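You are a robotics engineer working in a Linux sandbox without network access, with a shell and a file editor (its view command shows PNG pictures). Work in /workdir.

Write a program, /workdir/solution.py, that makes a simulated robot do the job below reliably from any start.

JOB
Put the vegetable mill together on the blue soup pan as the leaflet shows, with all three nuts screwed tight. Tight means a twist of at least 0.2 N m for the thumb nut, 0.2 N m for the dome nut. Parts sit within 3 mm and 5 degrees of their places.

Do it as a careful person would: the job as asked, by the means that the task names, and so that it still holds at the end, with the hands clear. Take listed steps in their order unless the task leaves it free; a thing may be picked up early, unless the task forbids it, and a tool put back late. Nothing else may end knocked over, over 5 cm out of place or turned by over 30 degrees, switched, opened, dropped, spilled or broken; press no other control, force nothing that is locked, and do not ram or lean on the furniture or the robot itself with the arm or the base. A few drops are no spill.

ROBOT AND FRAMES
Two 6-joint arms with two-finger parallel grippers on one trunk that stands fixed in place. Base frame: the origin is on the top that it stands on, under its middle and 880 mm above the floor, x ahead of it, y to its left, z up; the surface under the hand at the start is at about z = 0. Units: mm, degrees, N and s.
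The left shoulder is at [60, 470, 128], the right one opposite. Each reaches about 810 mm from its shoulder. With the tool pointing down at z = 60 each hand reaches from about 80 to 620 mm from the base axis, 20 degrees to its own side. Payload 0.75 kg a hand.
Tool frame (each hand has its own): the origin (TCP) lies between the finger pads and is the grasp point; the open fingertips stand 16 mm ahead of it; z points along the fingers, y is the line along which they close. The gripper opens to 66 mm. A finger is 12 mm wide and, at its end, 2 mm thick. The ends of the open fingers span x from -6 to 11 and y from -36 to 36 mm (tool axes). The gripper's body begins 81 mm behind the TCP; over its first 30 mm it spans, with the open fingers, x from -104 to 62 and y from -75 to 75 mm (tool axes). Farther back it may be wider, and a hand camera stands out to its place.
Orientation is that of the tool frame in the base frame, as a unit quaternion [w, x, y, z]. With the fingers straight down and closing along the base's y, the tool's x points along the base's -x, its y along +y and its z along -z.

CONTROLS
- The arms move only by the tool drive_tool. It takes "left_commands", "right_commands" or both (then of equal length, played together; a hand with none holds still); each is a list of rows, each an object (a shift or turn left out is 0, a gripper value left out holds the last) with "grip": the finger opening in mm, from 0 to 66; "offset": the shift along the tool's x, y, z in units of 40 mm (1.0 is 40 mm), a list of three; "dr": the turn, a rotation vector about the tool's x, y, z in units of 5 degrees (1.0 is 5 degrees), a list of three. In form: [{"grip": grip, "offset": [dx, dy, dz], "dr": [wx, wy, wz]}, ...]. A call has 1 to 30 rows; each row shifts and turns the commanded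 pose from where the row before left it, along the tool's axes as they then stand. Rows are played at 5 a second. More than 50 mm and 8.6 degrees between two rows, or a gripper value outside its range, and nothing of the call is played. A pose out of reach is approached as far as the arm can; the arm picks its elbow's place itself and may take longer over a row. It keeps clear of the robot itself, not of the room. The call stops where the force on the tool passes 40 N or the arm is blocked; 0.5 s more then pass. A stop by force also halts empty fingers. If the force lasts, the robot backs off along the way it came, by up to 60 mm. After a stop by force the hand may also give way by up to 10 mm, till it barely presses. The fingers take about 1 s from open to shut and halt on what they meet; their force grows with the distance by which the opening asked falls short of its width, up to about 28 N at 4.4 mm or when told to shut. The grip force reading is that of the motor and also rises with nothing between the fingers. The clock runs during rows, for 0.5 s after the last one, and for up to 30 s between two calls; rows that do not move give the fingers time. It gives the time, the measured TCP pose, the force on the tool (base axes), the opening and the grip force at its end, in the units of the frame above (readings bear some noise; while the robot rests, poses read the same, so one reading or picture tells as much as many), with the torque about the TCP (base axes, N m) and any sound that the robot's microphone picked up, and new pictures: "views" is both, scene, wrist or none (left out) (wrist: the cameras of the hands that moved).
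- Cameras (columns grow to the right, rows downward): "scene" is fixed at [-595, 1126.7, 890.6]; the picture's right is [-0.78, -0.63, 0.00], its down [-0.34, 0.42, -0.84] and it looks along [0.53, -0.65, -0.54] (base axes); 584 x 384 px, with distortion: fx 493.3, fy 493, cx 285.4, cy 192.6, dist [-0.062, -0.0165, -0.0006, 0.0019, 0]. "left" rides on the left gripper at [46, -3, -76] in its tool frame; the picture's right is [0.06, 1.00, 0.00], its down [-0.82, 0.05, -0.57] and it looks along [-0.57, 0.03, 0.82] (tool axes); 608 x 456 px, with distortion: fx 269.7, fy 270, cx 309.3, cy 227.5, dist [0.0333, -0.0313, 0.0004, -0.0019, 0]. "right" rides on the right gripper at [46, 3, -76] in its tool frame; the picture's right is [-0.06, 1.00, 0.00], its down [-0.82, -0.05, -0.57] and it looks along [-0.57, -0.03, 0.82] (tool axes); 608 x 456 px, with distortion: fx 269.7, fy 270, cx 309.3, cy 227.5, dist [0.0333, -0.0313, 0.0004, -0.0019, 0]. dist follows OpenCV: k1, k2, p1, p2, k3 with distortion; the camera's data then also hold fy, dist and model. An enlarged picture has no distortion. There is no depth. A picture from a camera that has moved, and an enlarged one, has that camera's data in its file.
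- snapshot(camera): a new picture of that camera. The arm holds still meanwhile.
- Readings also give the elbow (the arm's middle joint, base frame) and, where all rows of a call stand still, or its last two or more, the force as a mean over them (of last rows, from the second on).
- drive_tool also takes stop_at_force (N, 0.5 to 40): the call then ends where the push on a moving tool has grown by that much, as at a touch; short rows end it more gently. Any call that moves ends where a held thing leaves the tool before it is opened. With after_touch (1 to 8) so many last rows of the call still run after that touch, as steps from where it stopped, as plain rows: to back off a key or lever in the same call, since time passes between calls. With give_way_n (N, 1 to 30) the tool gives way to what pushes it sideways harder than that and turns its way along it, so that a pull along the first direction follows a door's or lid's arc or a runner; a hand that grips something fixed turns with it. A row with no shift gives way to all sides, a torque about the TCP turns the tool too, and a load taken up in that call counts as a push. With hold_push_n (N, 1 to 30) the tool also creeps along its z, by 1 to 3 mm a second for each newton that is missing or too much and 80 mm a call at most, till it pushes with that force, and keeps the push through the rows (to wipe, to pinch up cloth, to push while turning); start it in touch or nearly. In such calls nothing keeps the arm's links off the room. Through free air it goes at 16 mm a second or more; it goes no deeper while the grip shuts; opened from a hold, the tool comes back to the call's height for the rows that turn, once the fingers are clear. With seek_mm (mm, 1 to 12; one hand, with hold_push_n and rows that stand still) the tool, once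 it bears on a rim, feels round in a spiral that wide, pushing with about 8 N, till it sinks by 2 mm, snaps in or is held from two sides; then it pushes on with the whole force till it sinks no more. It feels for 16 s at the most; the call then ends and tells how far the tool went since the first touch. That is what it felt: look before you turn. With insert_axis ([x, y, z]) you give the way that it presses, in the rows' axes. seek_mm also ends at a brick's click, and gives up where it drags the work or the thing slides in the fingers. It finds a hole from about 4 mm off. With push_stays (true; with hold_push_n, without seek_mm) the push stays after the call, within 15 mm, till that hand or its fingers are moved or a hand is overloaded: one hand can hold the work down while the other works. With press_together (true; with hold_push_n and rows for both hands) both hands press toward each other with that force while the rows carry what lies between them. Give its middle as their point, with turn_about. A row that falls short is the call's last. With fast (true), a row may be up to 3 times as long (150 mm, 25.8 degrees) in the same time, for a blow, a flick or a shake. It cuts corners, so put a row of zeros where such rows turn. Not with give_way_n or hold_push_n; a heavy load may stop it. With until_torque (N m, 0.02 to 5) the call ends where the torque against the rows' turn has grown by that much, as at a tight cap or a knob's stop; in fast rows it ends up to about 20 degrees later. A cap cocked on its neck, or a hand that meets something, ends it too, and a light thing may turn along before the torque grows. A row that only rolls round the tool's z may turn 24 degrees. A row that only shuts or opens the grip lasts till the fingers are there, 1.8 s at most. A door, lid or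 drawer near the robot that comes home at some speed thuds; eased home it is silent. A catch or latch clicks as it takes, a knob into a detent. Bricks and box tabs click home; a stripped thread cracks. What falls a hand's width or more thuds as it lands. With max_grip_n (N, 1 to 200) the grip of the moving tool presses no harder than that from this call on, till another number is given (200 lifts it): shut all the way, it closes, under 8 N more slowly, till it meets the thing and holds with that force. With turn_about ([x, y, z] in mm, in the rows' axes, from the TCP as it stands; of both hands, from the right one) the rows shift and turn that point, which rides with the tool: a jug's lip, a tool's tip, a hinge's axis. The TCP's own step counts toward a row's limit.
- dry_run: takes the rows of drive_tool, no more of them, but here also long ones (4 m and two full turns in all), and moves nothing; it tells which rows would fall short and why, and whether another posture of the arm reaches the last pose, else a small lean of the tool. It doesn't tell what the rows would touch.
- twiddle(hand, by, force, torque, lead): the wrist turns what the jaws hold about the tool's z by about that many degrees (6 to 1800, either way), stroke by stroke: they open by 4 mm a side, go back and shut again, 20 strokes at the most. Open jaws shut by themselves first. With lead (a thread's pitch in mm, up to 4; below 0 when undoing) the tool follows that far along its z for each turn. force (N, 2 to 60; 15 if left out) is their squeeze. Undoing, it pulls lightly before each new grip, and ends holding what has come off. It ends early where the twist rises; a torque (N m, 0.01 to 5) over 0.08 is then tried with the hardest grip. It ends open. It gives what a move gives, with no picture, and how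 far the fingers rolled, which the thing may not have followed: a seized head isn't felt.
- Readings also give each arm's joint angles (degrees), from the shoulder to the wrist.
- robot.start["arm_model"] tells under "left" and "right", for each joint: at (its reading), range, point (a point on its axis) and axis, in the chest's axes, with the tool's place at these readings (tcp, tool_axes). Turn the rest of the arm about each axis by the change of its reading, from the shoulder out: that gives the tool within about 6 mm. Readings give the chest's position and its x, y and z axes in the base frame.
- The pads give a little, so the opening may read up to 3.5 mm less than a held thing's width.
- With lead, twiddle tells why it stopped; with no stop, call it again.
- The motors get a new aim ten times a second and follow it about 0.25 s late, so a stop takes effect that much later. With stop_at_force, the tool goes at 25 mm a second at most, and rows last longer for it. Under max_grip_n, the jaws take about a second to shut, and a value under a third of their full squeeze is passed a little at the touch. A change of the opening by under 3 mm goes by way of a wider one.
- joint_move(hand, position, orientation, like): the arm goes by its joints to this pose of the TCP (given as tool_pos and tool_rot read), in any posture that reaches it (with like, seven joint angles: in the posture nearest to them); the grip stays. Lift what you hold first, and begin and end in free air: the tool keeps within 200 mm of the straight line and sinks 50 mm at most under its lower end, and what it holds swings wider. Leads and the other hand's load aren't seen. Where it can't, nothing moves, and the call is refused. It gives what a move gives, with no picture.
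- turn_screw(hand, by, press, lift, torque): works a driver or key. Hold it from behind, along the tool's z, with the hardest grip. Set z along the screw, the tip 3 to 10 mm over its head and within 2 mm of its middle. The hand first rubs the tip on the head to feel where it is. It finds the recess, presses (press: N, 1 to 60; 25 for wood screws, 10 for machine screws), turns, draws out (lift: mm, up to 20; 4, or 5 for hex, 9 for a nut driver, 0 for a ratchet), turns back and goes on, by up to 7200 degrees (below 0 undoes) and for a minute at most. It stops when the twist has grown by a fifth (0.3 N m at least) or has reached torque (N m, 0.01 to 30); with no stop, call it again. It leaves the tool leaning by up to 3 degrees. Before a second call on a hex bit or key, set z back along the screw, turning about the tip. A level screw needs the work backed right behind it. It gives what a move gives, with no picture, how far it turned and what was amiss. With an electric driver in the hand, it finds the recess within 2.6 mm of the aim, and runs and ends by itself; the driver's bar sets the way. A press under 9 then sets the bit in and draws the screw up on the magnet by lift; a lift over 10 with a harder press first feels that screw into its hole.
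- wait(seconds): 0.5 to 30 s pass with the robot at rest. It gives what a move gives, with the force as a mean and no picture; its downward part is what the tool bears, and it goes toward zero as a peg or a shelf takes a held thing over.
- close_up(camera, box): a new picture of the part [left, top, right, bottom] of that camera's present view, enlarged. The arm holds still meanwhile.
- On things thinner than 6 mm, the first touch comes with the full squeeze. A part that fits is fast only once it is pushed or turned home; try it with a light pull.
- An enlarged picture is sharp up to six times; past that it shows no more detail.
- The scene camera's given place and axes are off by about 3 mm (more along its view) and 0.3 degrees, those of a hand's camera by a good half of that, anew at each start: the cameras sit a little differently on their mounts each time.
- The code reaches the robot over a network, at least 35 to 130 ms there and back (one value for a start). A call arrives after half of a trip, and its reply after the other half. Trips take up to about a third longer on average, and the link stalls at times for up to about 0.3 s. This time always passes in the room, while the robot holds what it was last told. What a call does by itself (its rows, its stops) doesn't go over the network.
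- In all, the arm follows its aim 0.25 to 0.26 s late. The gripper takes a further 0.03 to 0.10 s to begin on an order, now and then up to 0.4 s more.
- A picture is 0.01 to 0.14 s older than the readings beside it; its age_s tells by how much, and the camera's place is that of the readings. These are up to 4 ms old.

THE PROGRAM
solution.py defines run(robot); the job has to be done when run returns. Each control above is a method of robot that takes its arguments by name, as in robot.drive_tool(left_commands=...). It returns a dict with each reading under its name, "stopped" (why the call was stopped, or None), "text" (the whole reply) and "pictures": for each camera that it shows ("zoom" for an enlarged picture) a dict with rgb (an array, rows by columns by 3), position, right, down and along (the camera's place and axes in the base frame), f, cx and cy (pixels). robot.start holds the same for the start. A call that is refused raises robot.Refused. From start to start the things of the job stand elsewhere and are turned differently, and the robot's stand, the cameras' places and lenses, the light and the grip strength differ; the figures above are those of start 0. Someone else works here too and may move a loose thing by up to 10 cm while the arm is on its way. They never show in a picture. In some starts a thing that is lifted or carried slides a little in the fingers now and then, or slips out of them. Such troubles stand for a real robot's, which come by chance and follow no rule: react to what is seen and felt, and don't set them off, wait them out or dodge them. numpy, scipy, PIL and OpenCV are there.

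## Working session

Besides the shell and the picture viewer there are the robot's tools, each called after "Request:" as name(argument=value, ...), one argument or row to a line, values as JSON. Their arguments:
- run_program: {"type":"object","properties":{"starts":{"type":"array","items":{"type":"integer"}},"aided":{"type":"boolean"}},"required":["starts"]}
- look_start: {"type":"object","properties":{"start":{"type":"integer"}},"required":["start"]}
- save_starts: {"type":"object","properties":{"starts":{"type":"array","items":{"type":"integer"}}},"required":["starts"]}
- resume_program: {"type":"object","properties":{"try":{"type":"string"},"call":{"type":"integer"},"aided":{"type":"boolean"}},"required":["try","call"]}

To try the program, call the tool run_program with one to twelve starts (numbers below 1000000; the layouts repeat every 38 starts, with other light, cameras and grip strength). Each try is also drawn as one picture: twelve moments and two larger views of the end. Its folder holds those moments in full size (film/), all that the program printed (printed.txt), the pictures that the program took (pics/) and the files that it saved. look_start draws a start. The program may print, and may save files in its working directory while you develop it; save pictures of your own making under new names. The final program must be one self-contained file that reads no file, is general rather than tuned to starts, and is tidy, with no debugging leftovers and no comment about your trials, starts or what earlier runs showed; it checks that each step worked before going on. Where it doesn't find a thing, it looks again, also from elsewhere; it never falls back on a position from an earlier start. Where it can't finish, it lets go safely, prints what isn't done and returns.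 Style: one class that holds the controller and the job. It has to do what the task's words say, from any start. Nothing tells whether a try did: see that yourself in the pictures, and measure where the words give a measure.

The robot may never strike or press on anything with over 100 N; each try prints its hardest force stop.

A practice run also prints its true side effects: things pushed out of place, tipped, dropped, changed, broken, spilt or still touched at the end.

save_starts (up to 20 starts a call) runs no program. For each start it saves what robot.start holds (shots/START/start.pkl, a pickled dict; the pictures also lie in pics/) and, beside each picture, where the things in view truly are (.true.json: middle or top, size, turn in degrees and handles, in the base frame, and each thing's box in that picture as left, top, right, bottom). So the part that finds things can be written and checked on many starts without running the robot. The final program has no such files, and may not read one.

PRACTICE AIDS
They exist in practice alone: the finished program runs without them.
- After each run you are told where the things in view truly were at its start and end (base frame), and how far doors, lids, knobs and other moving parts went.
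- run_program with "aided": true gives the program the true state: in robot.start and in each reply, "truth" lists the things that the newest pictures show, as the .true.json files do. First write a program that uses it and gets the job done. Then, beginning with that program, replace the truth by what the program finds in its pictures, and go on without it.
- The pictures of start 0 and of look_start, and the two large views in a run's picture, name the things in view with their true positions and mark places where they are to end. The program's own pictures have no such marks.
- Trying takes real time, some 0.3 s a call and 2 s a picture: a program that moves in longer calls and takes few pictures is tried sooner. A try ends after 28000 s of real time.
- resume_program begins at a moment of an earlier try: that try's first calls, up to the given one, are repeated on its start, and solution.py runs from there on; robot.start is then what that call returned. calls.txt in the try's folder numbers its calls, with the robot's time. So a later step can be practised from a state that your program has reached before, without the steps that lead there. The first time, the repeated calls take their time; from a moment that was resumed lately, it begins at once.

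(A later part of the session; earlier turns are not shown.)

Request:
run_program(
  starts=[267,271,276,279,280,285,286,289,294,298,301,303],
  aided=false,
)

```text
start 267: the program ran to its end; ended at 1403 s after 1107 calls; force stops 0; side effects: none; picture: runs/056_start267/film.png
truly, at the start (base frame, mm): enamel soup pan middle [331.0, 178.0, 43.0], turned -84.0 degrees; mill bowl middle [347.0, 508.0, 47.0], turned -170.0 degrees; sieve disc middle [288.0, -30.0, 18.0], turned 90.0 degrees; mill paddle middle [432.0, -30.0, 62.0], turned 90.0 degrees; mill spring middle [475.0, -188.0, 29.0], turned 90.0 degrees; cross bar middle [360.0, -133.0, 25.0], turned 0.0 degrees; mill crank middle [267.0, -188.0, 34.0], turned -180.0 degrees; thumb nut middle [121.0, -135.0, 8.0], turned 80.0 degrees; thumb nut middle [83.0, -202.0, 8.0], turned 25.0 degrees; dome nut middle [391.0, -188.0, 19.0], turned 41.0 degrees; mill parts board middle [360.0, -88.0, 13.0], turned -90.0 degrees; reamer middle [670.0, -10.0, 171.0], turned to 0.0 degrees (shut 0.0, open 90.0); vegetable mill leaflet middle [353.0, -459.0, 133.0], turned -92.0 degrees; switch middle [614.0, 192.0, 20.0], turned to -7.0 degrees (shut -7.0, open 7.0); switch middle [552.0, -282.0, 22.0], turned to -7.0 degrees (shut -7.0, open 7.0); citrus press middle [641.0, -10.0, 108.0], turned -90.0 degrees
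truly, at the end (base frame, mm): enamel soup pan middle [329.0, 182.0, 43.0], turned -83.0 degrees; mill bowl middle [372.0, 186.0, 120.0], turned 97.0 degrees; sieve disc middle [329.0, 181.0, 85.0], turned 105.0 degrees; mill paddle middle [329.0, 181.0, 131.0], turned 96.0 degrees; mill spring middle [329.0, 182.0, 126.0], turned 73.0 degrees; cross bar middle [329.0, 181.0, 151.0], turned 97.0 degrees; mill crank middle [324.0, 215.0, 183.0], turned 97.0 degrees; thumb nut middle [342.0, 74.0, 163.0], turned 53.0 degrees; thumb nut middle [316.0, 288.0, 163.0], turned 39.0 degrees; dome nut middle [328.0, 182.0, 180.0], turned 115.0 degrees; vegetable mill leaflet middle [353.0, -459.0, 133.0], turned -92.0 degrees
truly, parts that move: reamer turns from 0 (shut) to 90 (open) degrees: 0 at the start, 0 to 0 on the way, 0 at the end; switch turns from -7 (shut) to 7 (open) degrees: -7 at the start, -7 to -7 on the way, -7 at the end; switch turns from -7 (shut) to 7 (open) degrees: -7 at the start, -7 to -7 on the way, -7 at the end; lid turns from 0 (shut) to 88 (open) degrees: -0 at the start, -0 to -0 on the way, -0 at the end; switch turns from -7 (shut) to 7 (open) degrees: -7 at the start, -7 to -7 on the way, -7 at the end; arm turns from 80 (shut) to 0 (open) degrees: 79.9 at the start, 79.9 to 79.9 on the way, 79.9 at the end; lever turns from 0 (shut) to 85 (open) degrees: 0.1 at the start, 0.1 to 0.1 on the way, 0.1 at the end; sandwich press switch turns from -7 (shut) to 7 (open) degrees: -7 at the start, -7 to -7 on the way, -7 at the end
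Setback: stopped in row 6 (left hand): the held thing left the tool; the commanded pose is now the measured one.
Setback: stopped in row 11 (left hand): the held thing left the tool; the commanded pose is now the measured one.
Setback: the nut 2 does not go down.

start 271: the program ran to its end; ended at 1213 s after 902 calls; force stops 0; side effects: none; picture: runs/056_start271/film.png
truly, at the start (base frame, mm): enamel soup pan middle [313.0, 242.0, 43.0], turned -177.0 degrees; mill bowl middle [308.0, 524.0, 47.0], turned 173.0 degrees; sieve disc middle [238.0, 20.0, 18.0], turned 90.0 degrees; mill paddle middle [382.0, 20.0, 62.0], turned 90.0 degrees; mill spring middle [425.0, -138.0, 29.0], turned 90.0 degrees; cross bar middle [310.0, -83.0, 25.0], turned 0.0 degrees; mill crank middle [39.0, -174.0, 25.0], turned 66.0 degrees; thumb nut middle [287.0, -135.0, 17.0], turned 11.0 degrees; thumb nut middle [385.0, -137.0, 17.0], turned 110.0 degrees; dome nut middle [53.0, -88.0, 10.0], turned 55.0 degrees; mill parts board middle [310.0, -38.0, 13.0], turned -90.0 degrees; reamer middle [620.0, 40.0, 171.0], turned to 0.0 degrees (shut 0.0, open 90.0); switch middle [502.0, -232.0, 22.0], turned to -7.0 degrees (shut -7.0, open 7.0); vegetable mill leaflet middle [294.0, -403.0, 133.0], turned -85.0 degrees; lid middle [619.0, -220.0, 120.0], turned to -0.0 degrees (shut 0.0, open 88.0); citrus press middle [591.0, 40.0, 108.0], turned -90.0 degrees
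truly, at the end (base frame, mm): enamel soup pan middle [313.0, 242.0, 43.0], turned -177.0 degrees; mill bowl middle [309.0, 285.0, 120.0], turned -177.0 degrees; sieve disc middle [312.0, 242.0, 85.0], turned 119.0 degrees; mill paddle middle [311.0, 241.0, 131.0], turned -178.0 degrees; mill spring middle [311.0, 241.0, 126.0], turned -109.0 degrees; cross bar middle [312.0, 241.0, 151.0], turned 3.0 degrees; mill crank middle [278.0, 238.0, 183.0], turned -177.0 degrees; thumb nut middle [204.0, 235.0, 163.0], turned -165.0 degrees; thumb nut middle [420.0, 248.0, 163.0], turned 141.0 degrees; dome nut middle [311.0, 241.0, 180.0], turned 146.0 degrees; vegetable mill leaflet middle [294.0, -403.0, 133.0], turned -85.0 degrees
truly, parts that move: reamer turns from 0 (shut) to 90 (open) degrees: 0 at the start, 0 to 0 on the way, 0 at the end; switch turns from -7 (shut) to 7 (open) degrees: -7 at the start, -7 to -7 on the way, -7 at the end; lid turns from 0 (shut) to 88 (open) degrees: -0 at the start, -0 to -0 on the way, -0 at the end; arm turns from 80 (shut) to 0 (open) degrees: 79.9 at the start, 79.9 to 79.9 on the way, 79.9 at the end; lever turns from 0 (shut) to 85 (open) degrees: 0.1 at the start, 0.1 to 0.1 on the way, 0.1 at the end; switch turns from -7 (shut) to 7 (open) degrees: -7 at the start, -7 to -7 on the way, -7 at the end; switch turns from -7 (shut) to 7 (open) degrees: -7 at the start, -7 to -7 on the way, -7 at the end; lid turns from 0 (shut) to 88 (open) degrees: -0 at the start, -0 to -0 on the way, -0 at the end

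start 276: the program ran to its end; ended at 1162 s after 904 calls; force stops 0; side effects: none; picture: runs/056_start276/film.png
truly, at the start (base frame, mm): enamel soup pan middle [310.0, 320.0, 43.0], turned -90.0 degrees; mill bowl middle [300.0, 604.0, 47.0], turned 180.0 degrees; sieve disc middle [238.0, 120.0, 18.0], turned 90.0 degrees; mill paddle middle [382.0, 120.0, 62.0], turned 90.0 degrees; mill spring middle [425.0, -38.0, 29.0], turned 90.0 degrees; cross bar middle [310.0, 17.0, 25.0], turned 0.0 degrees; mill crank middle [81.0, 8.0, 25.0], turned -80.0 degrees; thumb nut middle [229.0, -45.0, 17.0], turned -31.0 degrees; thumb nut middle [375.0, -42.0, 17.0], turned -63.0 degrees; dome nut middle [286.0, -38.0, 19.0], turned 90.0 degrees; vegetable mill leaflet middle [303.0, -308.0, 133.0], turned -89.0 degrees; reamer middle [620.0, 140.0, 171.0], turned to 0.0 degrees (shut 0.0, open 90.0); mill parts board middle [310.0, 62.0, 13.0], turned -90.0 degrees; switch middle [564.0, 342.0, 20.0], turned to -7.0 degrees (shut -7.0, open 7.0); citrus press middle [591.0, 140.0, 108.0], turned -90.0 degrees; arm middle [682.0, 140.0, 367.0], turned to 79.9 degrees (shut 80.0, open 0.0)
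truly, at the end (base frame, mm): enamel soup pan middle [310.0, 324.0, 43.0], turned -92.0 degrees; mill bowl middle [354.0, 323.0, 120.0], turned 88.0 degrees; sieve disc middle [309.0, 324.0, 85.0], turned 126.0 degrees; mill paddle middle [309.0, 325.0, 131.0], turned 89.0 degrees; mill spring middle [308.0, 325.0, 126.0], turned -24.0 degrees; cross bar middle [309.0, 325.0, 151.0], turned -92.0 degrees; mill crank middle [309.0, 359.0, 183.0], turned 90.0 degrees; thumb nut middle [314.0, 433.0, 163.0], turned -17.0 degrees; thumb nut middle [306.0, 217.0, 163.0], turned -40.0 degrees; dome nut middle [309.0, 326.0, 180.0], turned -26.0 degrees; vegetable mill leaflet middle [303.0, -308.0, 133.0], turned -89.0 degrees
truly, parts that move: reamer turns from 0 (shut) to 90 (open) degrees: 0 at the start, 0 to 0 on the way, 0 at the end; switch turns from -7 (shut) to 7 (open) degrees: -7 at the start, -7 to -7 on the way, -7 at the end; arm turns from 80 (shut) to 0 (open) degrees: 79.9 at the start, 79.9 to 79.9 on the way, 79.9 at the end; lid turns from 0 (shut) to 100 (open) degrees: -0 at the start, -0 to -0 on the way, -0 at the end; lid turns from 0 (shut) to 88 (open) degrees: -0 at the start, -0 to -0 on the way, -0 at the end; switch turns from -7 (shut) to 7 (open) degrees: -7 at the start, -7 to -7 on the way, -7 at the end; switch turns from -7 (shut) to 7 (open) degrees: -7 at the start, -7 to -7 on the way, -7 at the end; sandwich press switch turns from -7 (shut) to 7 (open) degrees: -7 at the start, -7 to -7 on the way, -7 at the end
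Setback: the nut 1 does not go down.
Setback: the dome is not where it was.

start 279: the program ran to its end; ended at 1266 s after 1002 calls; force stops 0; side effects: none; picture: runs/056_start279/film.png
truly, at the start (base frame, mm): enamel soup pan middle [353.0, 294.0, 43.0], turned -87.0 degrees; mill bowl middle [342.0, 602.0, 47.0], turned -163.0 degrees; sieve disc middle [288.0, 70.0, 18.0], turned 90.0 degrees; mill paddle middle [432.0, 70.0, 62.0], turned 90.0 degrees; mill spring middle [475.0, -88.0, 29.0], turned 90.0 degrees; cross bar middle [360.0, -33.0, 25.0], turned 0.0 degrees; mill crank middle [159.0, 85.0, 25.0], turned 89.0 degrees; thumb nut middle [428.0, -88.0, 17.0], turned 90.0 degrees; thumb nut middle [101.0, 7.0, 8.0], turned -98.0 degrees; dome nut middle [207.0, 250.0, 10.0], turned -36.0 degrees; vegetable mill leaflet middle [316.0, -371.0, 133.0], turned -110.0 degrees; switch middle [539.0, -530.0, 28.0], turned to -7.0 degrees (shut -7.0, open 7.0); mill parts board middle [360.0, 12.0, 13.0], turned -90.0 degrees; switch middle [614.0, 292.0, 20.0], turned to -7.0 degrees (shut -7.0, open 7.0); reamer middle [670.0, 90.0, 171.0], turned to 0.0 degrees (shut 0.0, open 90.0); lid middle [667.0, -470.0, 94.0], turned to -0.0 degrees (shut 0.0, open 100.0)
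truly, at the end (base frame, mm): enamel soup pan middle [353.0, 293.0, 43.0], turned -87.0 degrees; mill bowl middle [397.0, 295.0, 120.0], turned 92.0 degrees; sieve disc middle [353.0, 294.0, 85.0], turned 140.0 degrees; mill paddle middle [353.0, 294.0, 131.0], turned 90.0 degrees; mill spring middle [353.0, 294.0, 126.0], turned 38.0 degrees; cross bar middle [352.0, 293.0, 151.0], turned -88.0 degrees; mill crank middle [352.0, 328.0, 183.0], turned 90.0 degrees; thumb nut middle [349.0, 401.0, 163.0], turned 129.0 degrees; thumb nut middle [357.0, 186.0, 163.0], turned -176.0 degrees; dome nut middle [352.0, 295.0, 180.0], turned -167.0 degrees; vegetable mill leaflet middle [316.0, -371.0, 133.0], turned -110.0 degrees
truly, parts that move: switch turns from -7 (shut) to 7 (open) degrees: -7 at the start, -7 to -7 on the way, -7 at the end; switch turns from -7 (shut) to 7 (open) degrees: -7 at the start, -7 to -7 on the way, -7 at the end; reamer turns from 0 (shut) to 90 (open) degrees: 0 at the start, 0 to 0 on the way, 0 at the end; lid turns from 0 (shut) to 100 (open) degrees: -0 at the start, -0 to -0 on the way, -0 at the end; switch turns from -7 (shut) to 7 (open) degrees: -7 at the start, -7 to -7 on the way, -7 at the end; lever turns from 0 (shut) to 85 (open) degrees: 0.1 at the start, 0.1 to 0.1 on the way, 0.1 at the end; lid turns from 0 (shut) to 88 (open) degrees: -0 at the start, -0 to -0 on the way, -0 at the end; lid turns from 0 (shut) to 100 (open) degrees: -0 at the start, -0 to -0 on the way, -0 at the end
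Setback: the bar does not go home.
Setback: the crank does not go home.

start 280: the program ran to its end; ended at 1261 s after 1017 calls; force stops 0; side effects: none; picture: runs/056_start280/film.png
truly, at the start (base frame, mm): enamel soup pan middle [374.0, 239.0, 43.0], turned -92.0 degrees; mill bowl middle [380.0, 557.0, 47.0], turned -12.0 degrees; sieve disc middle [169.0, 67.0, 14.0], turned -169.0 degrees; mill paddle middle [432.0, 20.0, 62.0], turned 90.0 degrees; mill spring middle [475.0, -138.0, 29.0], turned 90.0 degrees; cross bar middle [360.0, -83.0, 25.0], turned 0.0 degrees; mill crank middle [111.0, -125.0, 25.0], turned -11.0 degrees; thumb nut middle [428.0, -138.0, 17.0], turned 90.0 degrees; thumb nut middle [333.0, 1.0, 17.0], turned -2.0 degrees; dome nut middle [294.0, -127.0, 19.0], turned 63.0 degrees; mill parts board middle [360.0, -38.0, 13.0], turned -90.0 degrees; reamer middle [670.0, 40.0, 171.0], turned to 0.0 degrees (shut 0.0, open 90.0); switch middle [552.0, -232.0, 22.0], turned to -7.0 degrees (shut -7.0, open 7.0); citrus press middle [641.0, 40.0, 108.0], turned -90.0 degrees; vegetable mill leaflet middle [357.0, -401.0, 133.0], turned -93.0 degrees; lid middle [669.0, -220.0, 120.0], turned to -0.0 degrees (shut 0.0, open 88.0)
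truly, at the end (base frame, mm): enamel soup pan middle [374.0, 239.0, 43.0], turned -92.0 degrees; mill bowl middle [330.0, 241.0, 120.0], turned -92.0 degrees; sieve disc middle [374.0, 239.0, 85.0], turned -127.0 degrees; mill paddle middle [375.0, 239.0, 131.0], turned -92.0 degrees; cross bar middle [374.0, 239.0, 151.0], turned 88.0 degrees; mill crank middle [375.0, 205.0, 183.0], turned -91.0 degrees; thumb nut middle [378.0, 347.0, 163.0], turned 31.0 degrees; thumb nut middle [369.0, 132.0, 163.0], turned -29.0 degrees; dome nut middle [375.0, 238.0, 180.0], turned 27.0 degrees; vegetable mill leaflet middle [357.0, -401.0, 133.0], turned -93.0 degrees; fourth upper bench drawer from the left middle [163.0, -401.0, -126.0], slid to 0.0 (shut 0.0, open 405.0)
truly, parts that move: reamer turns from 0 (shut) to 90 (open) degrees: 0 at the start, 0 to 0 on the way, 0 at the end; switch turns from -7 (shut) to 7 (open) degrees: -7 at the start, -7 to -7 on the way, -7 at the end; lid turns from 0 (shut) to 88 (open) degrees: -0 at the start, -0 to -0 on the way, -0 at the end; switch turns from -7 (shut) to 7 (open) degrees: -7 at the start, -7 to -7 on the way, -7 at the end; switch turns from -7 (shut) to 7 (open) degrees: -7 at the start, -7 to -7 on the way, -7 at the end; arm turns from 80 (shut) to 0 (open) degrees: 79.9 at the start, 79.9 to 79.9 on the way, 79.9 at the end; lever turns from 0 (shut) to 85 (open) degrees: 0.1 at the start, 0.1 to 0.1 on the way, 0.1 at the end; sandwich press switch turns from -7 (shut) to 7 (open) degrees: -7 at the start, -7 to -7 on the way, -7 at the end
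Setback: the nut 1 does not go home.
Setback: the crank does not go home.

start 285: the program ran to its end; ended at 1195 s after 909 calls; force stops 0; side effects: none; picture: runs/056_start285/film.png
truly, at the start (base frame, mm): enamel soup pan middle [333.0, 379.0, 43.0], turned -87.0 degrees; mill bowl middle [174.0, 682.0, 47.0], turned -97.0 degrees; sieve disc middle [238.0, 170.0, 18.0], turned 90.0 degrees; mill paddle middle [365.0, 146.0, 58.0], turned 180.0 degrees; mill spring middle [425.0, 12.0, 29.0], turned 90.0 degrees; cross bar middle [310.0, 67.0, 25.0], turned 0.0 degrees; mill crank middle [115.0, 42.0, 25.0], turned 176.0 degrees; thumb nut middle [378.0, 12.0, 17.0], turned 90.0 degrees; thumb nut middle [330.0, 12.0, 17.0], turned 90.0 degrees; dome nut middle [244.0, 17.0, 19.0], turned 102.0 degrees; vegetable mill leaflet middle [306.0, -251.0, 133.0], turned -88.0 degrees; lid middle [617.0, -370.0, 94.0], turned to -0.0 degrees (shut 0.0, open 100.0); switch middle [564.0, 392.0, 20.0], turned to -7.0 degrees (shut -7.0, open 7.0); mill parts board middle [310.0, 112.0, 13.0], turned -90.0 degrees; raclette pan middle [594.0, 464.0, 47.0], turned -90.0 degrees; reamer middle [620.0, 190.0, 171.0], turned to 0.0 degrees (shut 0.0, open 90.0)
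truly, at the end (base frame, mm): enamel soup pan middle [325.0, 335.0, 43.0], turned -90.0 degrees; mill bowl middle [282.0, 336.0, 120.0], turned -90.0 degrees; sieve disc middle [326.0, 336.0, 85.0], turned 173.0 degrees; mill paddle middle [327.0, 335.0, 131.0], turned -87.0 degrees; mill spring middle [327.0, 335.0, 126.0], turned 121.0 degrees; cross bar middle [326.0, 336.0, 151.0], turned -90.0 degrees; mill crank middle [329.0, 301.0, 183.0], turned -87.0 degrees; thumb nut middle [325.0, 228.0, 163.0], turned 5.0 degrees; thumb nut middle [326.0, 444.0, 163.0], turned -53.0 degrees; dome nut middle [327.0, 334.0, 180.0], turned 33.0 degrees; vegetable mill leaflet middle [306.0, -251.0, 133.0], turned -88.0 degrees
truly, parts that move: lid turns from 0 (shut) to 100 (open) degrees: -0 at the start, -0 to -0 on the way, -0 at the end; switch turns from -7 (shut) to 7 (open) degrees: -7 at the start, -7 to -7 on the way, -7 at the end; reamer turns from 0 (shut) to 90 (open) degrees: 0 at the start, 0 to 0 on the way, 0 at the end; arm turns from 80 (shut) to 0 (open) degrees: 79.9 at the start, 79.9 to 79.9 on the way, 79.9 at the end; lid turns from 0 (shut) to 88 (open) degrees: -0 at the start, -0 to -0 on the way, -0 at the end; switch turns from -7 (shut) to 7 (open) degrees: -7 at the start, -7 to -7 on the way, -7 at the end; lid turns from 0 (shut) to 100 (open) degrees: -0 at the start, -0 to -0 on the way, -0 at the end; switch turns from -7 (shut) to 7 (open) degrees: -7 at the start, -7 to -7 on the way, -7 at the end

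start 286: the program ran to its end; ended at 1180 s after 902 calls; force stops 0; side effects: none; picture: runs/056_start286/film.png
truly, at the start (base frame, mm): enamel soup pan middle [297.0, 345.0, 43.0], turned 4.0 degrees; mill bowl middle [289.0, 612.0, 47.0], turned 81.0 degrees; sieve disc middle [288.0, 120.0, 18.0], turned 90.0 degrees; mill paddle middle [432.0, 120.0, 62.0], turned 90.0 degrees; mill spring middle [475.0, -38.0, 29.0], turned 90.0 degrees; cross bar middle [360.0, 17.0, 25.0], turned 0.0 degrees; mill crank middle [267.0, -38.0, 34.0], turned -180.0 degrees; thumb nut middle [88.0, -85.0, 8.0], turned -119.0 degrees; thumb nut middle [62.0, 153.0, 8.0], turned -102.0 degrees; dome nut middle [154.0, -36.0, 10.0], turned -170.0 degrees; vegetable mill leaflet middle [370.0, -299.0, 133.0], turned -87.0 degrees; mill parts board middle [360.0, 62.0, 13.0], turned -90.0 degrees; lid middle [667.0, -420.0, 94.0], turned to -0.0 degrees (shut 0.0, open 100.0)
truly, at the end (base frame, mm): enamel soup pan middle [288.0, 308.0, 43.0], turned 6.0 degrees; mill bowl middle [283.0, 350.0, 120.0], turned -173.0 degrees; sieve disc middle [288.0, 307.0, 85.0], turned 142.0 degrees; mill paddle middle [288.0, 306.0, 131.0], turned -175.0 degrees; mill spring middle [287.0, 306.0, 126.0], turned -18.0 degrees; cross bar middle [288.0, 306.0, 151.0], turned 7.0 degrees; mill crank middle [254.0, 302.0, 183.0], turned -173.0 degrees; thumb nut middle [181.0, 294.0, 163.0], turned -115.0 degrees; thumb nut middle [395.0, 320.0, 163.0], turned -44.0 degrees; dome nut middle [287.0, 306.0, 180.0], turned -17.0 degrees; vegetable mill leaflet middle [370.0, -299.0, 133.0], turned -87.0 degrees
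truly, parts that move: lid turns from 0 (shut) to 100 (open) degrees: -0 at the start, -0 to -0 on the way, -0 at the end; third upper bench drawer from the left slides from 0 (shut) to 405 (open) mm: 0 at the start, 0 to 0 on the way, 0 at the end; switch turns from -7 (shut) to 7 (open) degrees: -7 at the start, -7 to -7 on the way, -7 at the end; second upper bench drawer from the left slides from 0 (shut) to 405 (open) mm: 0 at the start, 0 to 0 on the way, 0 at the end; reamer turns from 0 (shut) to 90 (open) degrees: 0 at the start, 0 to 0 on the way, 0 at the end; third lower bench drawer from the left slides from 0 (shut) to 405 (open) mm: -0 at the start, -0 to -0 on the way, -0 at the end; sandwich press switch turns from -7 (shut) to 7 (open) degrees: -7 at the start, -7 to -7 on the way, -7 at the end; second lower bench drawer from the left slides from 0 (shut) to 405 (open) mm: 0 at the start, 0 to 0 on the way, 0 at the end

start 289: the program ran to its end; ended at 1344 s after 1042 calls; force stops 0; side effects: none; picture: runs/056_start289/film.png
truly, at the start (base frame, mm): enamel soup pan middle [360.0, 170.0, 43.0], turned -90.0 degrees; mill bowl middle [356.0, 465.0, 47.0], turned 176.0 degrees; sieve disc middle [181.0, 75.0, 14.0], turned -105.0 degrees; mill paddle middle [432.0, -30.0, 62.0], turned 90.0 degrees; mill spring middle [475.0, -188.0, 29.0], turned 90.0 degrees; cross bar middle [360.0, -133.0, 25.0], turned 0.0 degrees; mill crank middle [72.0, -184.0, 25.0], turned -26.0 degrees; thumb nut middle [428.0, -188.0, 17.0], turned 90.0 degrees; thumb nut middle [380.0, -188.0, 17.0], turned 90.0 degrees; dome nut middle [204.0, -250.0, 10.0], turned -96.0 degrees; mill parts board middle [360.0, -88.0, 13.0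], turned -90.0 degrees; vegetable mill leaflet middle [346.0, -457.0, 133.0], turned -89.0 degrees; switch middle [552.0, -282.0, 22.0], turned to -7.0 degrees (shut -7.0, open 7.0); lid middle [669.0, -270.0, 120.0], turned to -0.0 degrees (shut 0.0, open 88.0); reamer middle [670.0, -10.0, 171.0], turned to 0.0 degrees (shut 0.0, open 90.0); switch middle [614.0, 192.0, 20.0], turned to -7.0 degrees (shut -7.0, open 7.0)
truly, at the end (base frame, mm): enamel soup pan middle [360.0, 170.0, 43.0], turned -90.0 degrees; mill bowl middle [404.0, 170.0, 120.0], turned 89.0 degrees; sieve disc middle [360.0, 170.0, 85.0], turned -67.0 degrees; mill paddle middle [360.0, 170.0, 131.0], turned 88.0 degrees; mill spring middle [361.0, 171.0, 126.0], turned -68.0 degrees; cross bar middle [360.0, 170.0, 151.0], turned 89.0 degrees; mill crank middle [360.0, 204.0, 183.0], turned 90.0 degrees; thumb nut middle [358.0, 63.0, 163.0], turned 169.0 degrees; thumb nut middle [362.0, 279.0, 163.0], turned 81.0 degrees; dome nut middle [360.0, 171.0, 180.0], turned 59.0 degrees; vegetable mill leaflet middle [346.0, -457.0, 133.0], turned -89.0 degrees
truly, parts that move: switch turns from -7 (shut) to 7 (open) degrees: -7 at the start, -7 to -7 on the way, -7 at the end; lid turns from 0 (shut) to 88 (open) degrees: -0 at the start, -0 to -0 on the way, -0 at the end; reamer turns from 0 (shut) to 90 (open) degrees: 0 at the start, 0 to 0 on the way, 0 at the end; switch turns from -7 (shut) to 7 (open) degrees: -7 at the start, -7 to -7 on the way, -7 at the end; switch turns from -7 (shut) to 7 (open) degrees: -7 at the start, -7 to -7 on the way, -7 at the end; lever turns from 0 (shut) to 85 (open) degrees: 0.1 at the start, 0.1 to 0.1 on the way, 0.1 at the end; arm turns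 from 80 (shut) to 0 (open) degrees: 79.9 at the start, 79.9 to 79.9 on the way, 79.9 at the end; sandwich press switch turns from -7 (shut) to 7 (open) degrees: -7 at the start, -7 to -7 on the way, -7 at the end
Setback: stopped in row 8 (left hand): the held thing left the tool; the commanded pose is now the measured one.
Setback: the nut 1 is not where it was.

start 294: the program ran to its end; ended at 1251 s after 1010 calls; force stops 0; side effects: none; picture: runs/056_start294/film.png
truly, at the start (base frame, mm): enamel soup pan middle [373.0, 122.0, 43.0], turned -88.0 degrees; mill bowl middle [316.0, 447.0, 47.0], turned -174.0 degrees; sieve disc middle [169.0, -43.0, 14.0], turned 106.0 degrees; mill paddle middle [432.0, -80.0, 62.0], turned 90.0 degrees; mill spring middle [475.0, -238.0, 29.0], turned 90.0 degrees; cross bar middle [360.0, -183.0, 25.0], turned 0.0 degrees; mill crank middle [267.0, -238.0, 34.0], turned -180.0 degrees; thumb nut middle [323.0, -57.0, 17.0], turned -148.0 degrees; thumb nut middle [279.0, -107.0, 17.0], turned -121.0 degrees; dome nut middle [161.0, -198.0, 10.0], turned -93.0 degrees; mill parts board middle [360.0, -138.0, 13.0], turned -90.0 degrees; switch middle [552.0, -332.0, 22.0], turned to -7.0 degrees (shut -7.0, open 7.0); vegetable mill leaflet middle [335.0, -515.0, 133.0], turned -97.0 degrees; switch middle [614.0, 142.0, 20.0], turned to -7.0 degrees (shut -7.0, open 7.0); lid middle [669.0, -320.0, 120.0], turned to -0.0 degrees (shut 0.0, open 88.0); reamer middle [670.0, -60.0, 171.0], turned to 0.0 degrees (shut 0.0, open 90.0)
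truly, at the end (base frame, mm): enamel soup pan middle [334.0, 149.0, 43.0], turned -95.0 degrees; mill bowl middle [348.0, 190.0, 120.0], turned 161.0 degrees; sieve disc middle [335.0, 148.0, 85.0], turned 137.0 degrees; mill paddle middle [334.0, 148.0, 131.0], turned 159.0 degrees; mill spring middle [333.0, 149.0, 126.0], turned 90.0 degrees; cross bar middle [334.0, 148.0, 151.0], turned -19.0 degrees; mill crank middle [302.0, 160.0, 182.0], turned 160.0 degrees; thumb nut middle [436.0, 113.0, 163.0], turned 147.0 degrees; thumb nut middle [232.0, 185.0, 163.0], turned -121.0 degrees; dome nut middle [333.0, 149.0, 180.0], turned 55.0 degrees; vegetable mill leaflet middle [335.0, -515.0, 133.0], turned -97.0 degrees; lever middle [412.0, 720.0, 189.0], turned to 0.1 degrees (shut 0.0, open 85.0)
truly, parts that move: switch turns from -7 (shut) to 7 (open) degrees: -7 at the start, -7 to -7 on the way, -7 at the end; switch turns from -7 (shut) to 7 (open) degrees: -7 at the start, -7 to -7 on the way, -7 at the end; lid turns from 0 (shut) to 88 (open) degrees: -0 at the start, -0 to -0 on the way, -0 at the end; reamer turns from 0 (shut) to 90 (open) degrees: 0 at the start, 0 to 0 on the way, 0 at the end; switch turns from -7 (shut) to 7 (open) degrees: -7 at the start, -7 to -7 on the way, -7 at the end; arm turns from 80 (shut) to 0 (open) degrees: 79.9 at the start, 79.9 to 79.9 on the way, 79.9 at the end; lever turns from 0 (shut) to 85 (open) degrees: 0.1 at the start, 0.1 to 0.1 on the way, 0.1 at the end; sandwich press switch turns from -7 (shut) to 7 (open) degrees: -7 at the start, -7 to -7 on the way, -7 at the end
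Setback: the bar does not go home.

start 298: the program ran to its end; ended at 1613 s after 1270 calls; force stops 0; side effects: none; picture: runs/056_start298/film.png
truly, at the start (base frame, mm): enamel soup pan middle [360.0, 120.0, 43.0], turned -90.0 degrees; mill bowl middle [342.0, 439.0, 47.0], turned -2.0 degrees; sieve disc middle [288.0, -80.0, 18.0], turned 90.0 degrees; mill paddle middle [432.0, -80.0, 62.0], turned 90.0 degrees; mill spring middle [475.0, -238.0, 29.0], turned 90.0 degrees; cross bar middle [360.0, -183.0, 25.0], turned 0.0 degrees; mill crank middle [79.0, -117.0, 25.0], turned -17.0 degrees; thumb nut middle [167.0, -83.0, 8.0], turned 64.0 degrees; thumb nut middle [380.0, -238.0, 17.0], turned 90.0 degrees; dome nut middle [166.0, 11.0, 10.0], turned -138.0 degrees; mill parts board middle [360.0, -138.0, 13.0], turned -90.0 degrees; vegetable mill leaflet middle [314.0, -508.0, 133.0], turned -93.0 degrees; reamer middle [670.0, -60.0, 171.0], turned to 0.0 degrees (shut 0.0, open 90.0); switch middle [552.0, -332.0, 22.0], turned to -7.0 degrees (shut -7.0, open 7.0); switch middle [614.0, 142.0, 20.0], turned to -7.0 degrees (shut -7.0, open 7.0); third upper bench drawer from the left middle [163.0, -67.0, -126.0], slid to 0.0 (shut 0.0, open 405.0)
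truly, at the end (base frame, mm): enamel soup pan middle [343.0, 156.0, 43.0], turned -85.0 degrees; mill bowl middle [299.0, 153.0, 120.0], turned -85.0 degrees; sieve disc middle [343.0, 158.0, 85.0], turned 134.0 degrees; mill paddle middle [343.0, 157.0, 131.0], turned -85.0 degrees; mill spring middle [342.0, 156.0, 126.0], turned -89.0 degrees; cross bar middle [343.0, 157.0, 151.0], turned -84.0 degrees; mill crank middle [347.0, 122.0, 182.0], turned -84.0 degrees; thumb nut middle [333.0, 265.0, 163.0], turned 45.0 degrees; thumb nut middle [353.0, 50.0, 163.0], turned -167.0 degrees; dome nut middle [343.0, 155.0, 180.0], turned 109.0 degrees; vegetable mill leaflet middle [314.0, -508.0, 133.0], turned -93.0 degrees; lever middle [412.0, 720.0, 189.0], turned to 0.1 degrees (shut 0.0, open 85.0)
truly, parts that move: reamer turns from 0 (shut) to 90 (open) degrees: 0 at the start, 0 to 0 on the way, 0 at the end; switch turns from -7 (shut) to 7 (open) degrees: -7 at the start, -7 to -7 on the way, -7 at the end; switch turns from -7 (shut) to 7 (open) degrees: -7 at the start, -7 to -7 on the way, -7 at the end; third upper bench drawer from the left slides from 0 (shut) to 405 (open) mm: 0 at the start, 0 to 0 on the way, 0 at the end; switch turns from -7 (shut) to 7 (open) degrees: -7 at the start, -7 to -7 on the way, -7 at the end; lid turns from 0 (shut) to 88 (open) degrees: -0 at the start, -0 to -0 on the way, -0 at the end; lever turns from 0 (shut) to 85 (open) degrees: 0.1 at the start, 0.1 to 0.1 on the way, 0.1 at the end; sandwich press switch turns from -7 (shut) to 7 (open) degrees: -7 at the start, -7 to -7 on the way, -7 at the end
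Setback: the spring does not go home.
Setback: the spring does not go home.
Setback: the nut 1 does not go down.
Setback: the nut 1 does not go down.
Setback: the crank has moved.
Setback: the left hand fell short.

start 301: the program ran to its end; ended at 1299 s after 1030 calls; force stops 0; side effects: none; picture: runs/056_start301/film.png
truly, at the start (base frame, mm): enamel soup pan middle [360.0, 220.0, 43.0], turned -90.0 degrees; mill bowl middle [371.0, 518.0, 47.0], turned -173.0 degrees; sieve disc middle [288.0, 20.0, 18.0], turned 90.0 degrees; mill paddle middle [432.0, 20.0, 62.0], turned 90.0 degrees; mill spring middle [475.0, -138.0, 29.0], turned 90.0 degrees; cross bar middle [360.0, -83.0, 25.0], turned 0.0 degrees; mill crank middle [267.0, -138.0, 34.0], turned -180.0 degrees; thumb nut middle [428.0, -138.0, 17.0], turned 90.0 degrees; thumb nut middle [156.0, -18.0, 8.0], turned 41.0 degrees; dome nut middle [95.0, -20.0, 10.0], turned 126.0 degrees; mill parts board middle [360.0, -38.0, 13.0], turned -90.0 degrees; switch middle [552.0, -232.0, 22.0], turned to -7.0 degrees (shut -7.0, open 7.0); reamer middle [670.0, 40.0, 171.0], turned to 0.0 degrees (shut 0.0, open 90.0); lid middle [669.0, -220.0, 120.0], turned to -0.0 degrees (shut 0.0, open 88.0); vegetable mill leaflet middle [365.0, -419.0, 133.0], turned -89.0 degrees; citrus press middle [641.0, 40.0, 108.0], turned -90.0 degrees
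truly, at the end (base frame, mm): enamel soup pan middle [358.0, 221.0, 43.0], turned -90.0 degrees; mill bowl middle [403.0, 220.0, 120.0], turned 89.0 degrees; sieve disc middle [360.0, 219.0, 85.0], turned 113.0 degrees; mill paddle middle [360.0, 220.0, 131.0], turned 93.0 degrees; mill spring middle [360.0, 221.0, 126.0], turned 115.0 degrees; cross bar middle [359.0, 220.0, 151.0], turned -91.0 degrees; mill crank middle [357.0, 254.0, 182.0], turned 93.0 degrees; thumb nut middle [360.0, 328.0, 163.0], turned -72.0 degrees; thumb nut middle [358.0, 112.0, 163.0], turned -58.0 degrees; dome nut middle [359.0, 221.0, 180.0], turned -54.0 degrees; vegetable mill leaflet middle [365.0, -419.0, 133.0], turned -89.0 degrees; fourth upper bench drawer from the left middle [163.0, -401.0, -126.0], slid to 0.0 (shut 0.0, open 405.0)
truly, parts that move: switch turns from -7 (shut) to 7 (open) degrees: -7 at the start, -7 to -7 on the way, -7 at the end; reamer turns from 0 (shut) to 90 (open) degrees: 0 at the start, 0 to 0 on the way, 0 at the end; lid turns from 0 (shut) to 88 (open) degrees: -0 at the start, -0 to -0 on the way, -0 at the end; arm turns from 80 (shut) to 0 (open) degrees: 79.9 at the start, 79.9 to 79.9 on the way, 79.9 at the end; lever turns from 0 (shut) to 85 (open) degrees: 0.1 at the start, 0.1 to 0.1 on the way, 0.1 at the end; sandwich press switch turns from -7 (shut) to 7 (open) degrees: -7 at the start, -7 to -7 on the way, -7 at the end; second upper bench drawer from the left slides from 0 (shut) to 405 (open) mm: 0 at the start, 0 to 0 on the way, 0 at the end; third upper bench drawer from the left slides from 0 (shut) to 405 (open) mm: 0 at the start, 0 to 0 on the way, 0 at the end
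Setback: the nut 1 does not go home.

start 303: the program ran to its end; ended at 1287 s after 991 calls; force stops 0; side effects: none; picture: runs/056_start303/film.png
truly, at the start (base frame, mm): enamel soup pan middle [360.0, 120.0, 43.0], turned -90.0 degrees; mill bowl middle [334.0, 413.0, 47.0], turned -177.0 degrees; sieve disc middle [288.0, -80.0, 18.0], turned 90.0 degrees; mill paddle middle [432.0, -80.0, 62.0], turned 90.0 degrees; mill spring middle [475.0, -238.0, 29.0], turned 90.0 degrees; cross bar middle [360.0, -183.0, 25.0], turned 0.0 degrees; mill crank middle [267.0, -238.0, 34.0], turned -180.0 degrees; thumb nut middle [141.0, -238.0, 8.0], turned -13.0 degrees; thumb nut middle [423.0, -243.0, 17.0], turned -76.0 degrees; mill parts board middle [360.0, -138.0, 13.0], turned -90.0 degrees; reamer middle [670.0, -60.0, 171.0], turned to 0.0 degrees (shut 0.0, open 90.0); switch middle [614.0, 142.0, 20.0], turned to -7.0 degrees (shut -7.0, open 7.0); citrus press middle [641.0, -60.0, 108.0], turned -90.0 degrees; vegetable mill leaflet middle [359.0, -511.0, 133.0], turned -89.0 degrees; raclette pan middle [644.0, 214.0, 47.0], turned -90.0 degrees; arm middle [732.0, -60.0, 367.0], turned to 79.9 degrees (shut 80.0, open 0.0)
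truly, at the end (base frame, mm): enamel soup pan middle [350.0, 142.0, 43.0], turned -88.0 degrees; mill bowl middle [306.0, 142.0, 120.0], turned -89.0 degrees; sieve disc middle [349.0, 143.0, 85.0], turned 106.0 degrees; mill paddle middle [349.0, 142.0, 131.0], turned -88.0 degrees; mill spring middle [349.0, 142.0, 126.0], turned -53.0 degrees; cross bar middle [349.0, 143.0, 151.0], turned 92.0 degrees; mill crank middle [351.0, 108.0, 182.0], turned -89.0 degrees; thumb nut middle [352.0, 35.0, 163.0], turned 34.0 degrees; thumb nut middle [347.0, 251.0, 163.0], turned 53.0 degrees; dome nut middle [350.0, 141.0, 180.0], turned -176.0 degrees; vegetable mill leaflet middle [359.0, -511.0, 133.0], turned -89.0 degrees
truly, parts that move: reamer turns from 0 (shut) to 90 (open) degrees: 0 at the start, 0 to 0 on the way, 0 at the end; switch turns from -7 (shut) to 7 (open) degrees: -7 at the start, -7 to -7 on the way, -7 at the end; arm turns from 80 (shut) to 0 (open) degrees: 79.9 at the start, 79.9 to 79.9 on the way, 79.9 at the end; switch turns from -7 (shut) to 7 (open) degrees: -7 at the start, -7 to -7 on the way, -7 at the end; switch turns from -7 (shut) to 7 (open) degrees: -7 at the start, -7 to -7 on the way, -7 at the end; lid turns from 0 (shut) to 88 (open) degrees: -0 at the start, -0 to -0 on the way, -0 at the end; sandwich press switch turns from -7 (shut) to 7 (open) degrees: -7 at the start, -7 to -7 on the way, -7 at the end; lever turns from 0 (shut) to 85 (open) degrees: 0.1 at the start, 0.1 to 0.1 on the way, 0.1 at the end
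Setback: the nut 2 has moved.
Setback: the nut 2 has moved.
```

```bash
cd /workdir; cat runs/056_start294/printed.txt; ls runs/056_start294 runs/056_start294/film; ls runs/056_start294/pics | wc -l; ls runs/056_start280/pics | tail -12; cat /tmp/mont.py
```

```text
Setback: the bar does not go home.
runs/056_start294:
calls.txt
film
film.png
pics
printed.txt
solution.py

runs/056_start294/film:
00_0s.png
01_46s.png
02_80s.png
03_132s.png
04_210s.png
05_293s.png
06_457s.png
07_599s.png
08_738s.png
09_912s.png
10_1067s.png
11_1251s.png
432
931_left.json
931_left.png
963_left.json
963_left.png
985_left.json
985_left.png
995_left.json
995_left.png
997_left.json
997_left.png
999_left.json
999_left.png
import sys
from PIL import Image, ImageDraw
run=sys.argv[1]; names=sys.argv[2].split(','); out=sys.argv[3] if len(sys.argv)>3 else 'v/m.png'
import glob
ims=[]
for n in names:
    f=glob.glob(f'runs/{run}/pics/{int(n):03d}_*.png')[0]
    im=Image.open(f).convert('RGB').resize((608,456)); ImageDraw.Draw(im).text((4,4),f.split('/')[-1],fill=(255,255,0)); ims.append(im)
c=min(3,len(ims)) if len(ims)!=4 else 2; r=(len(ims)+c-1)//c
W=Image.new('RGB',(608*c,456*r))
for i,im in enumerate(ims): W.paste(im,(608*(i%c),456*(i//c)))
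W.save(out)
```

View /workdir/runs/056_start294/film.png

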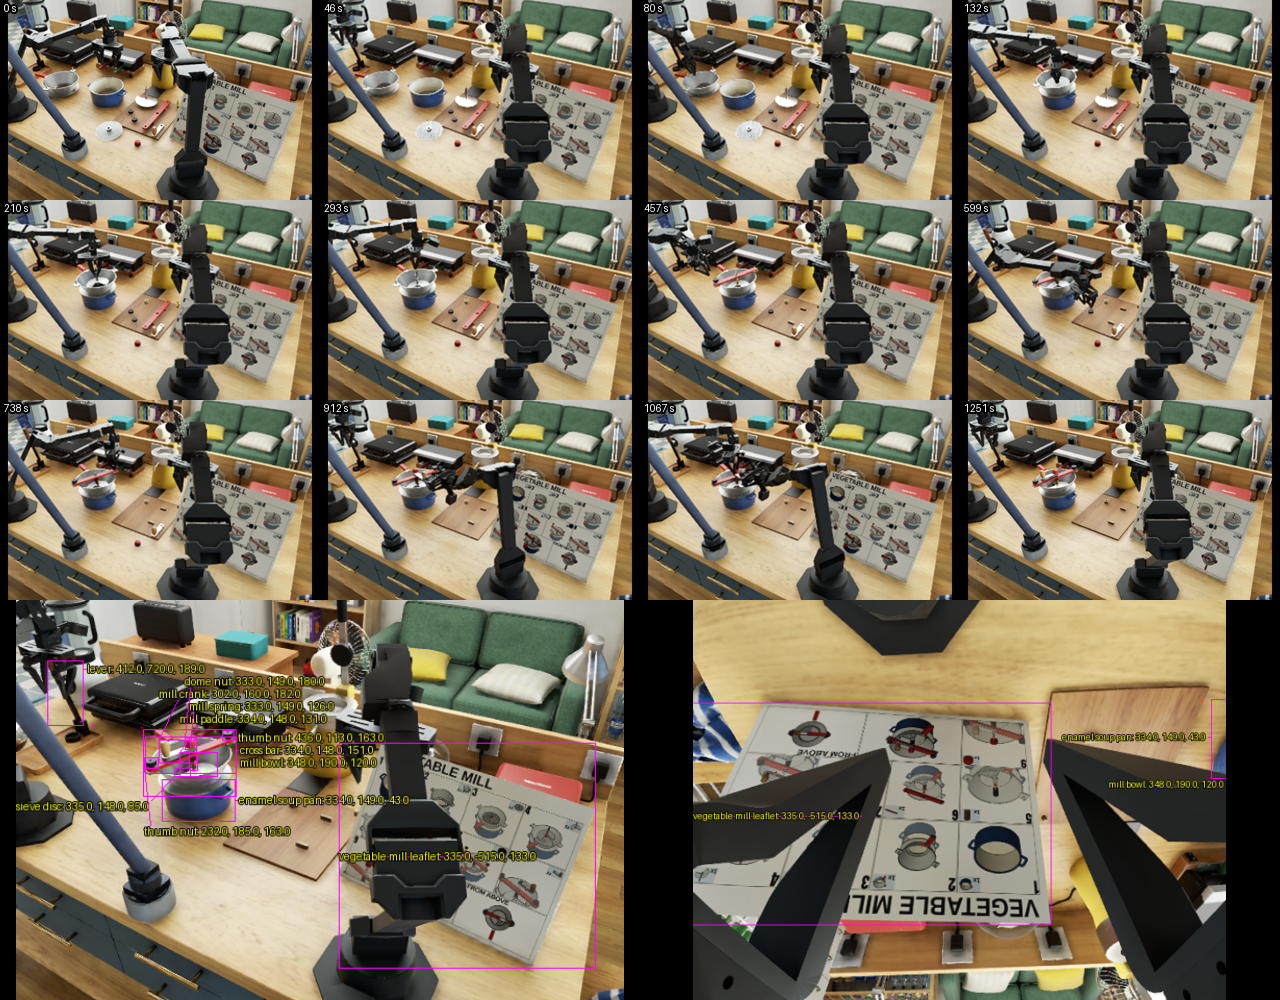

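View /workdir/runs/056_start280/film.png

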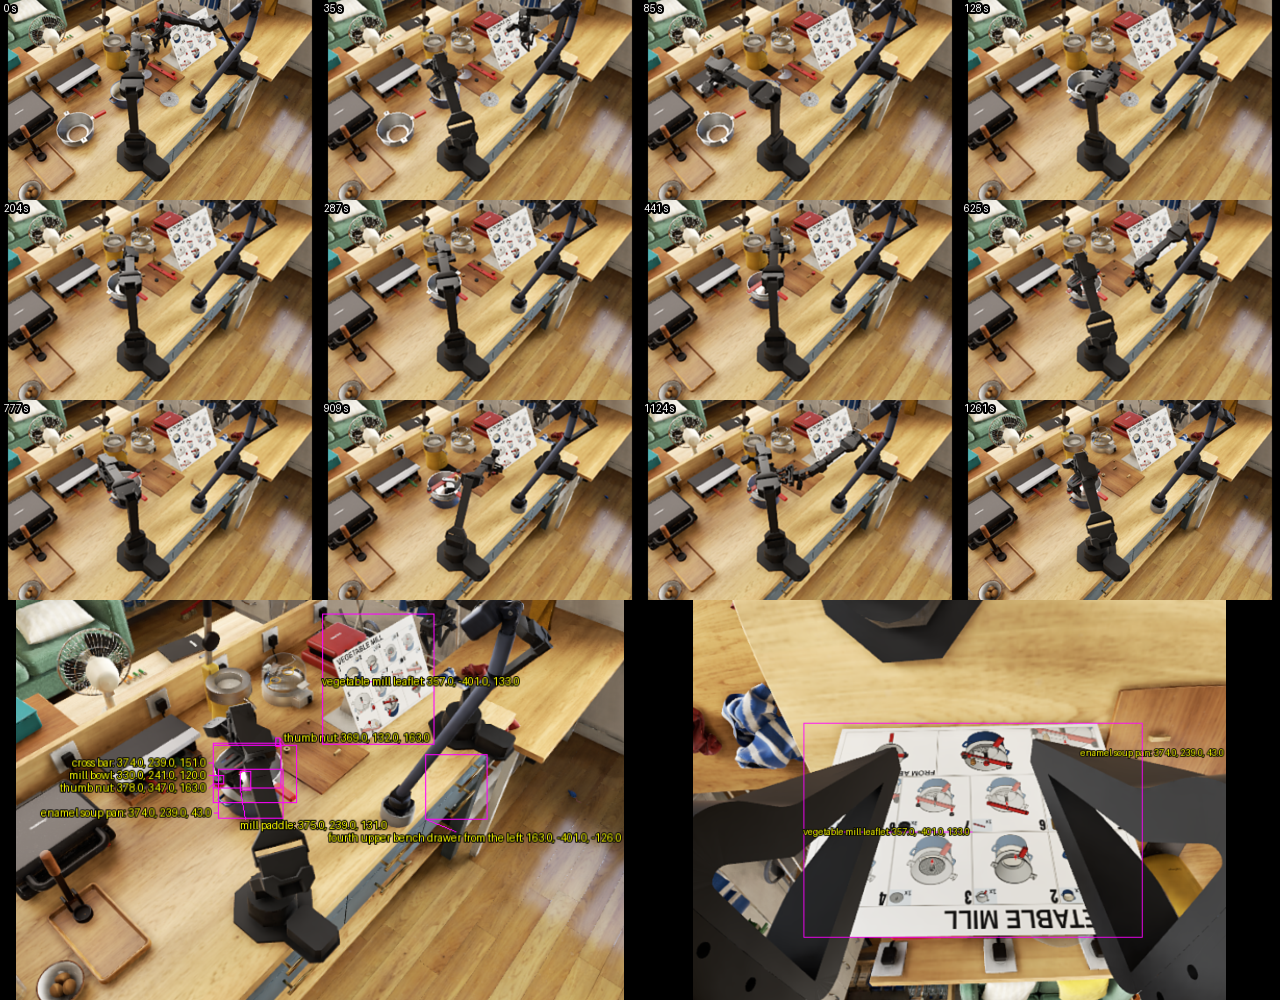

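```bash
cd /workdir && ls runs/056_start294/pics | grep png | sort -n | head -40 | tr '\n' ' '; echo; ls runs/056_start280/pics | grep png | sort -n | tail -8 | tr '\n' ' '; echo; a=$(ls runs/056_start280/pics | grep png | sort -n | tail -6 | cut -d_ -f1 | paste -sd,); python3 /tmp/mont.py 056_start280 $a v/m280.png; b=$(ls runs/056_start294/pics | grep png | sort -n | sed -n '4,39p' | awk 'NR%3==1' | cut -d_ -f1 | paste -sd,); echo $b; python3 /tmp/mont.py 056_start294 $b v/m294.png; grep -n "'pan'" solution.py
```

```text
000_left.png 000_right.png 000_scene.png 007_left.png 008_zoom.png 009_zoom.png 010_zoom.png 011_zoom.png 012_zoom.png 016_left.png 017_zoom.png 019_zoom.png 025_right.png 026_zoom.png 027_zoom.png 028_zoom.png 029_zoom.png 033_right.png 036_right.png 042_left.png 046_left.png 049_left.png 051_left.png 055_left.png 058_left.png 060_left.png 063_left.png 067_left.png 071_left.png 074_left.png 076_left.png 082_left.png 084_left.png 087_left.png 089_left.png 104_left.png 108_left.png 112_left.png 115_left.png 117_left.png 
1059_left.png 1063_left.png 1066_left.png 1067_zoom.png 1071_left.png 1072_zoom.png 1075_left.png 1076_zoom.png 
007,010,016,025,028,036,049,058,067,076,087,108
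273:    'pan': shape(
491:    'pan': looks(30, .45, ('blue', circle(85, 85, 24), circle(70, 85)), ('grey', circle(72, 85), circle(102, 85)),
593:    'bowl': part('pan', 73, on_wall(86.4, 52.8, 30.4, BOWL_SIDES), 2.5, 30, 14, period=180, play=(4, 3, 4), firm=(.15, .1)),
1056:        count, big = max((counts.get(name, 0) * (not self.holder(name)), name) for name in ('pan', 'bowl', 'board'))
1686:        doubts = {'pan': (.15, 0, 0, .1), 'bowl': (.7, 0, 0, .5), 'disc': (.3, 0, 0, 0), 'paddle': (.3, .1, .7, 4)}
1835:        self.need('board', 'pan', 'bowl')
1844:        self.need('pan')
1845:        pan = self.pose('pan')
1853:            if price < best[0] and self.room_at('pan', [goal])[0] > 7:
1861:            self.slide('pan', goal, 'pan', on_wall(85, 80, 0, sides), 4.5, 34)
1920:            self.inspect('pan', circle(86, 6, 40), circle(88, 45, 40), dots((-115, 115), range(-15, 16, 10), 69), views=3)
```

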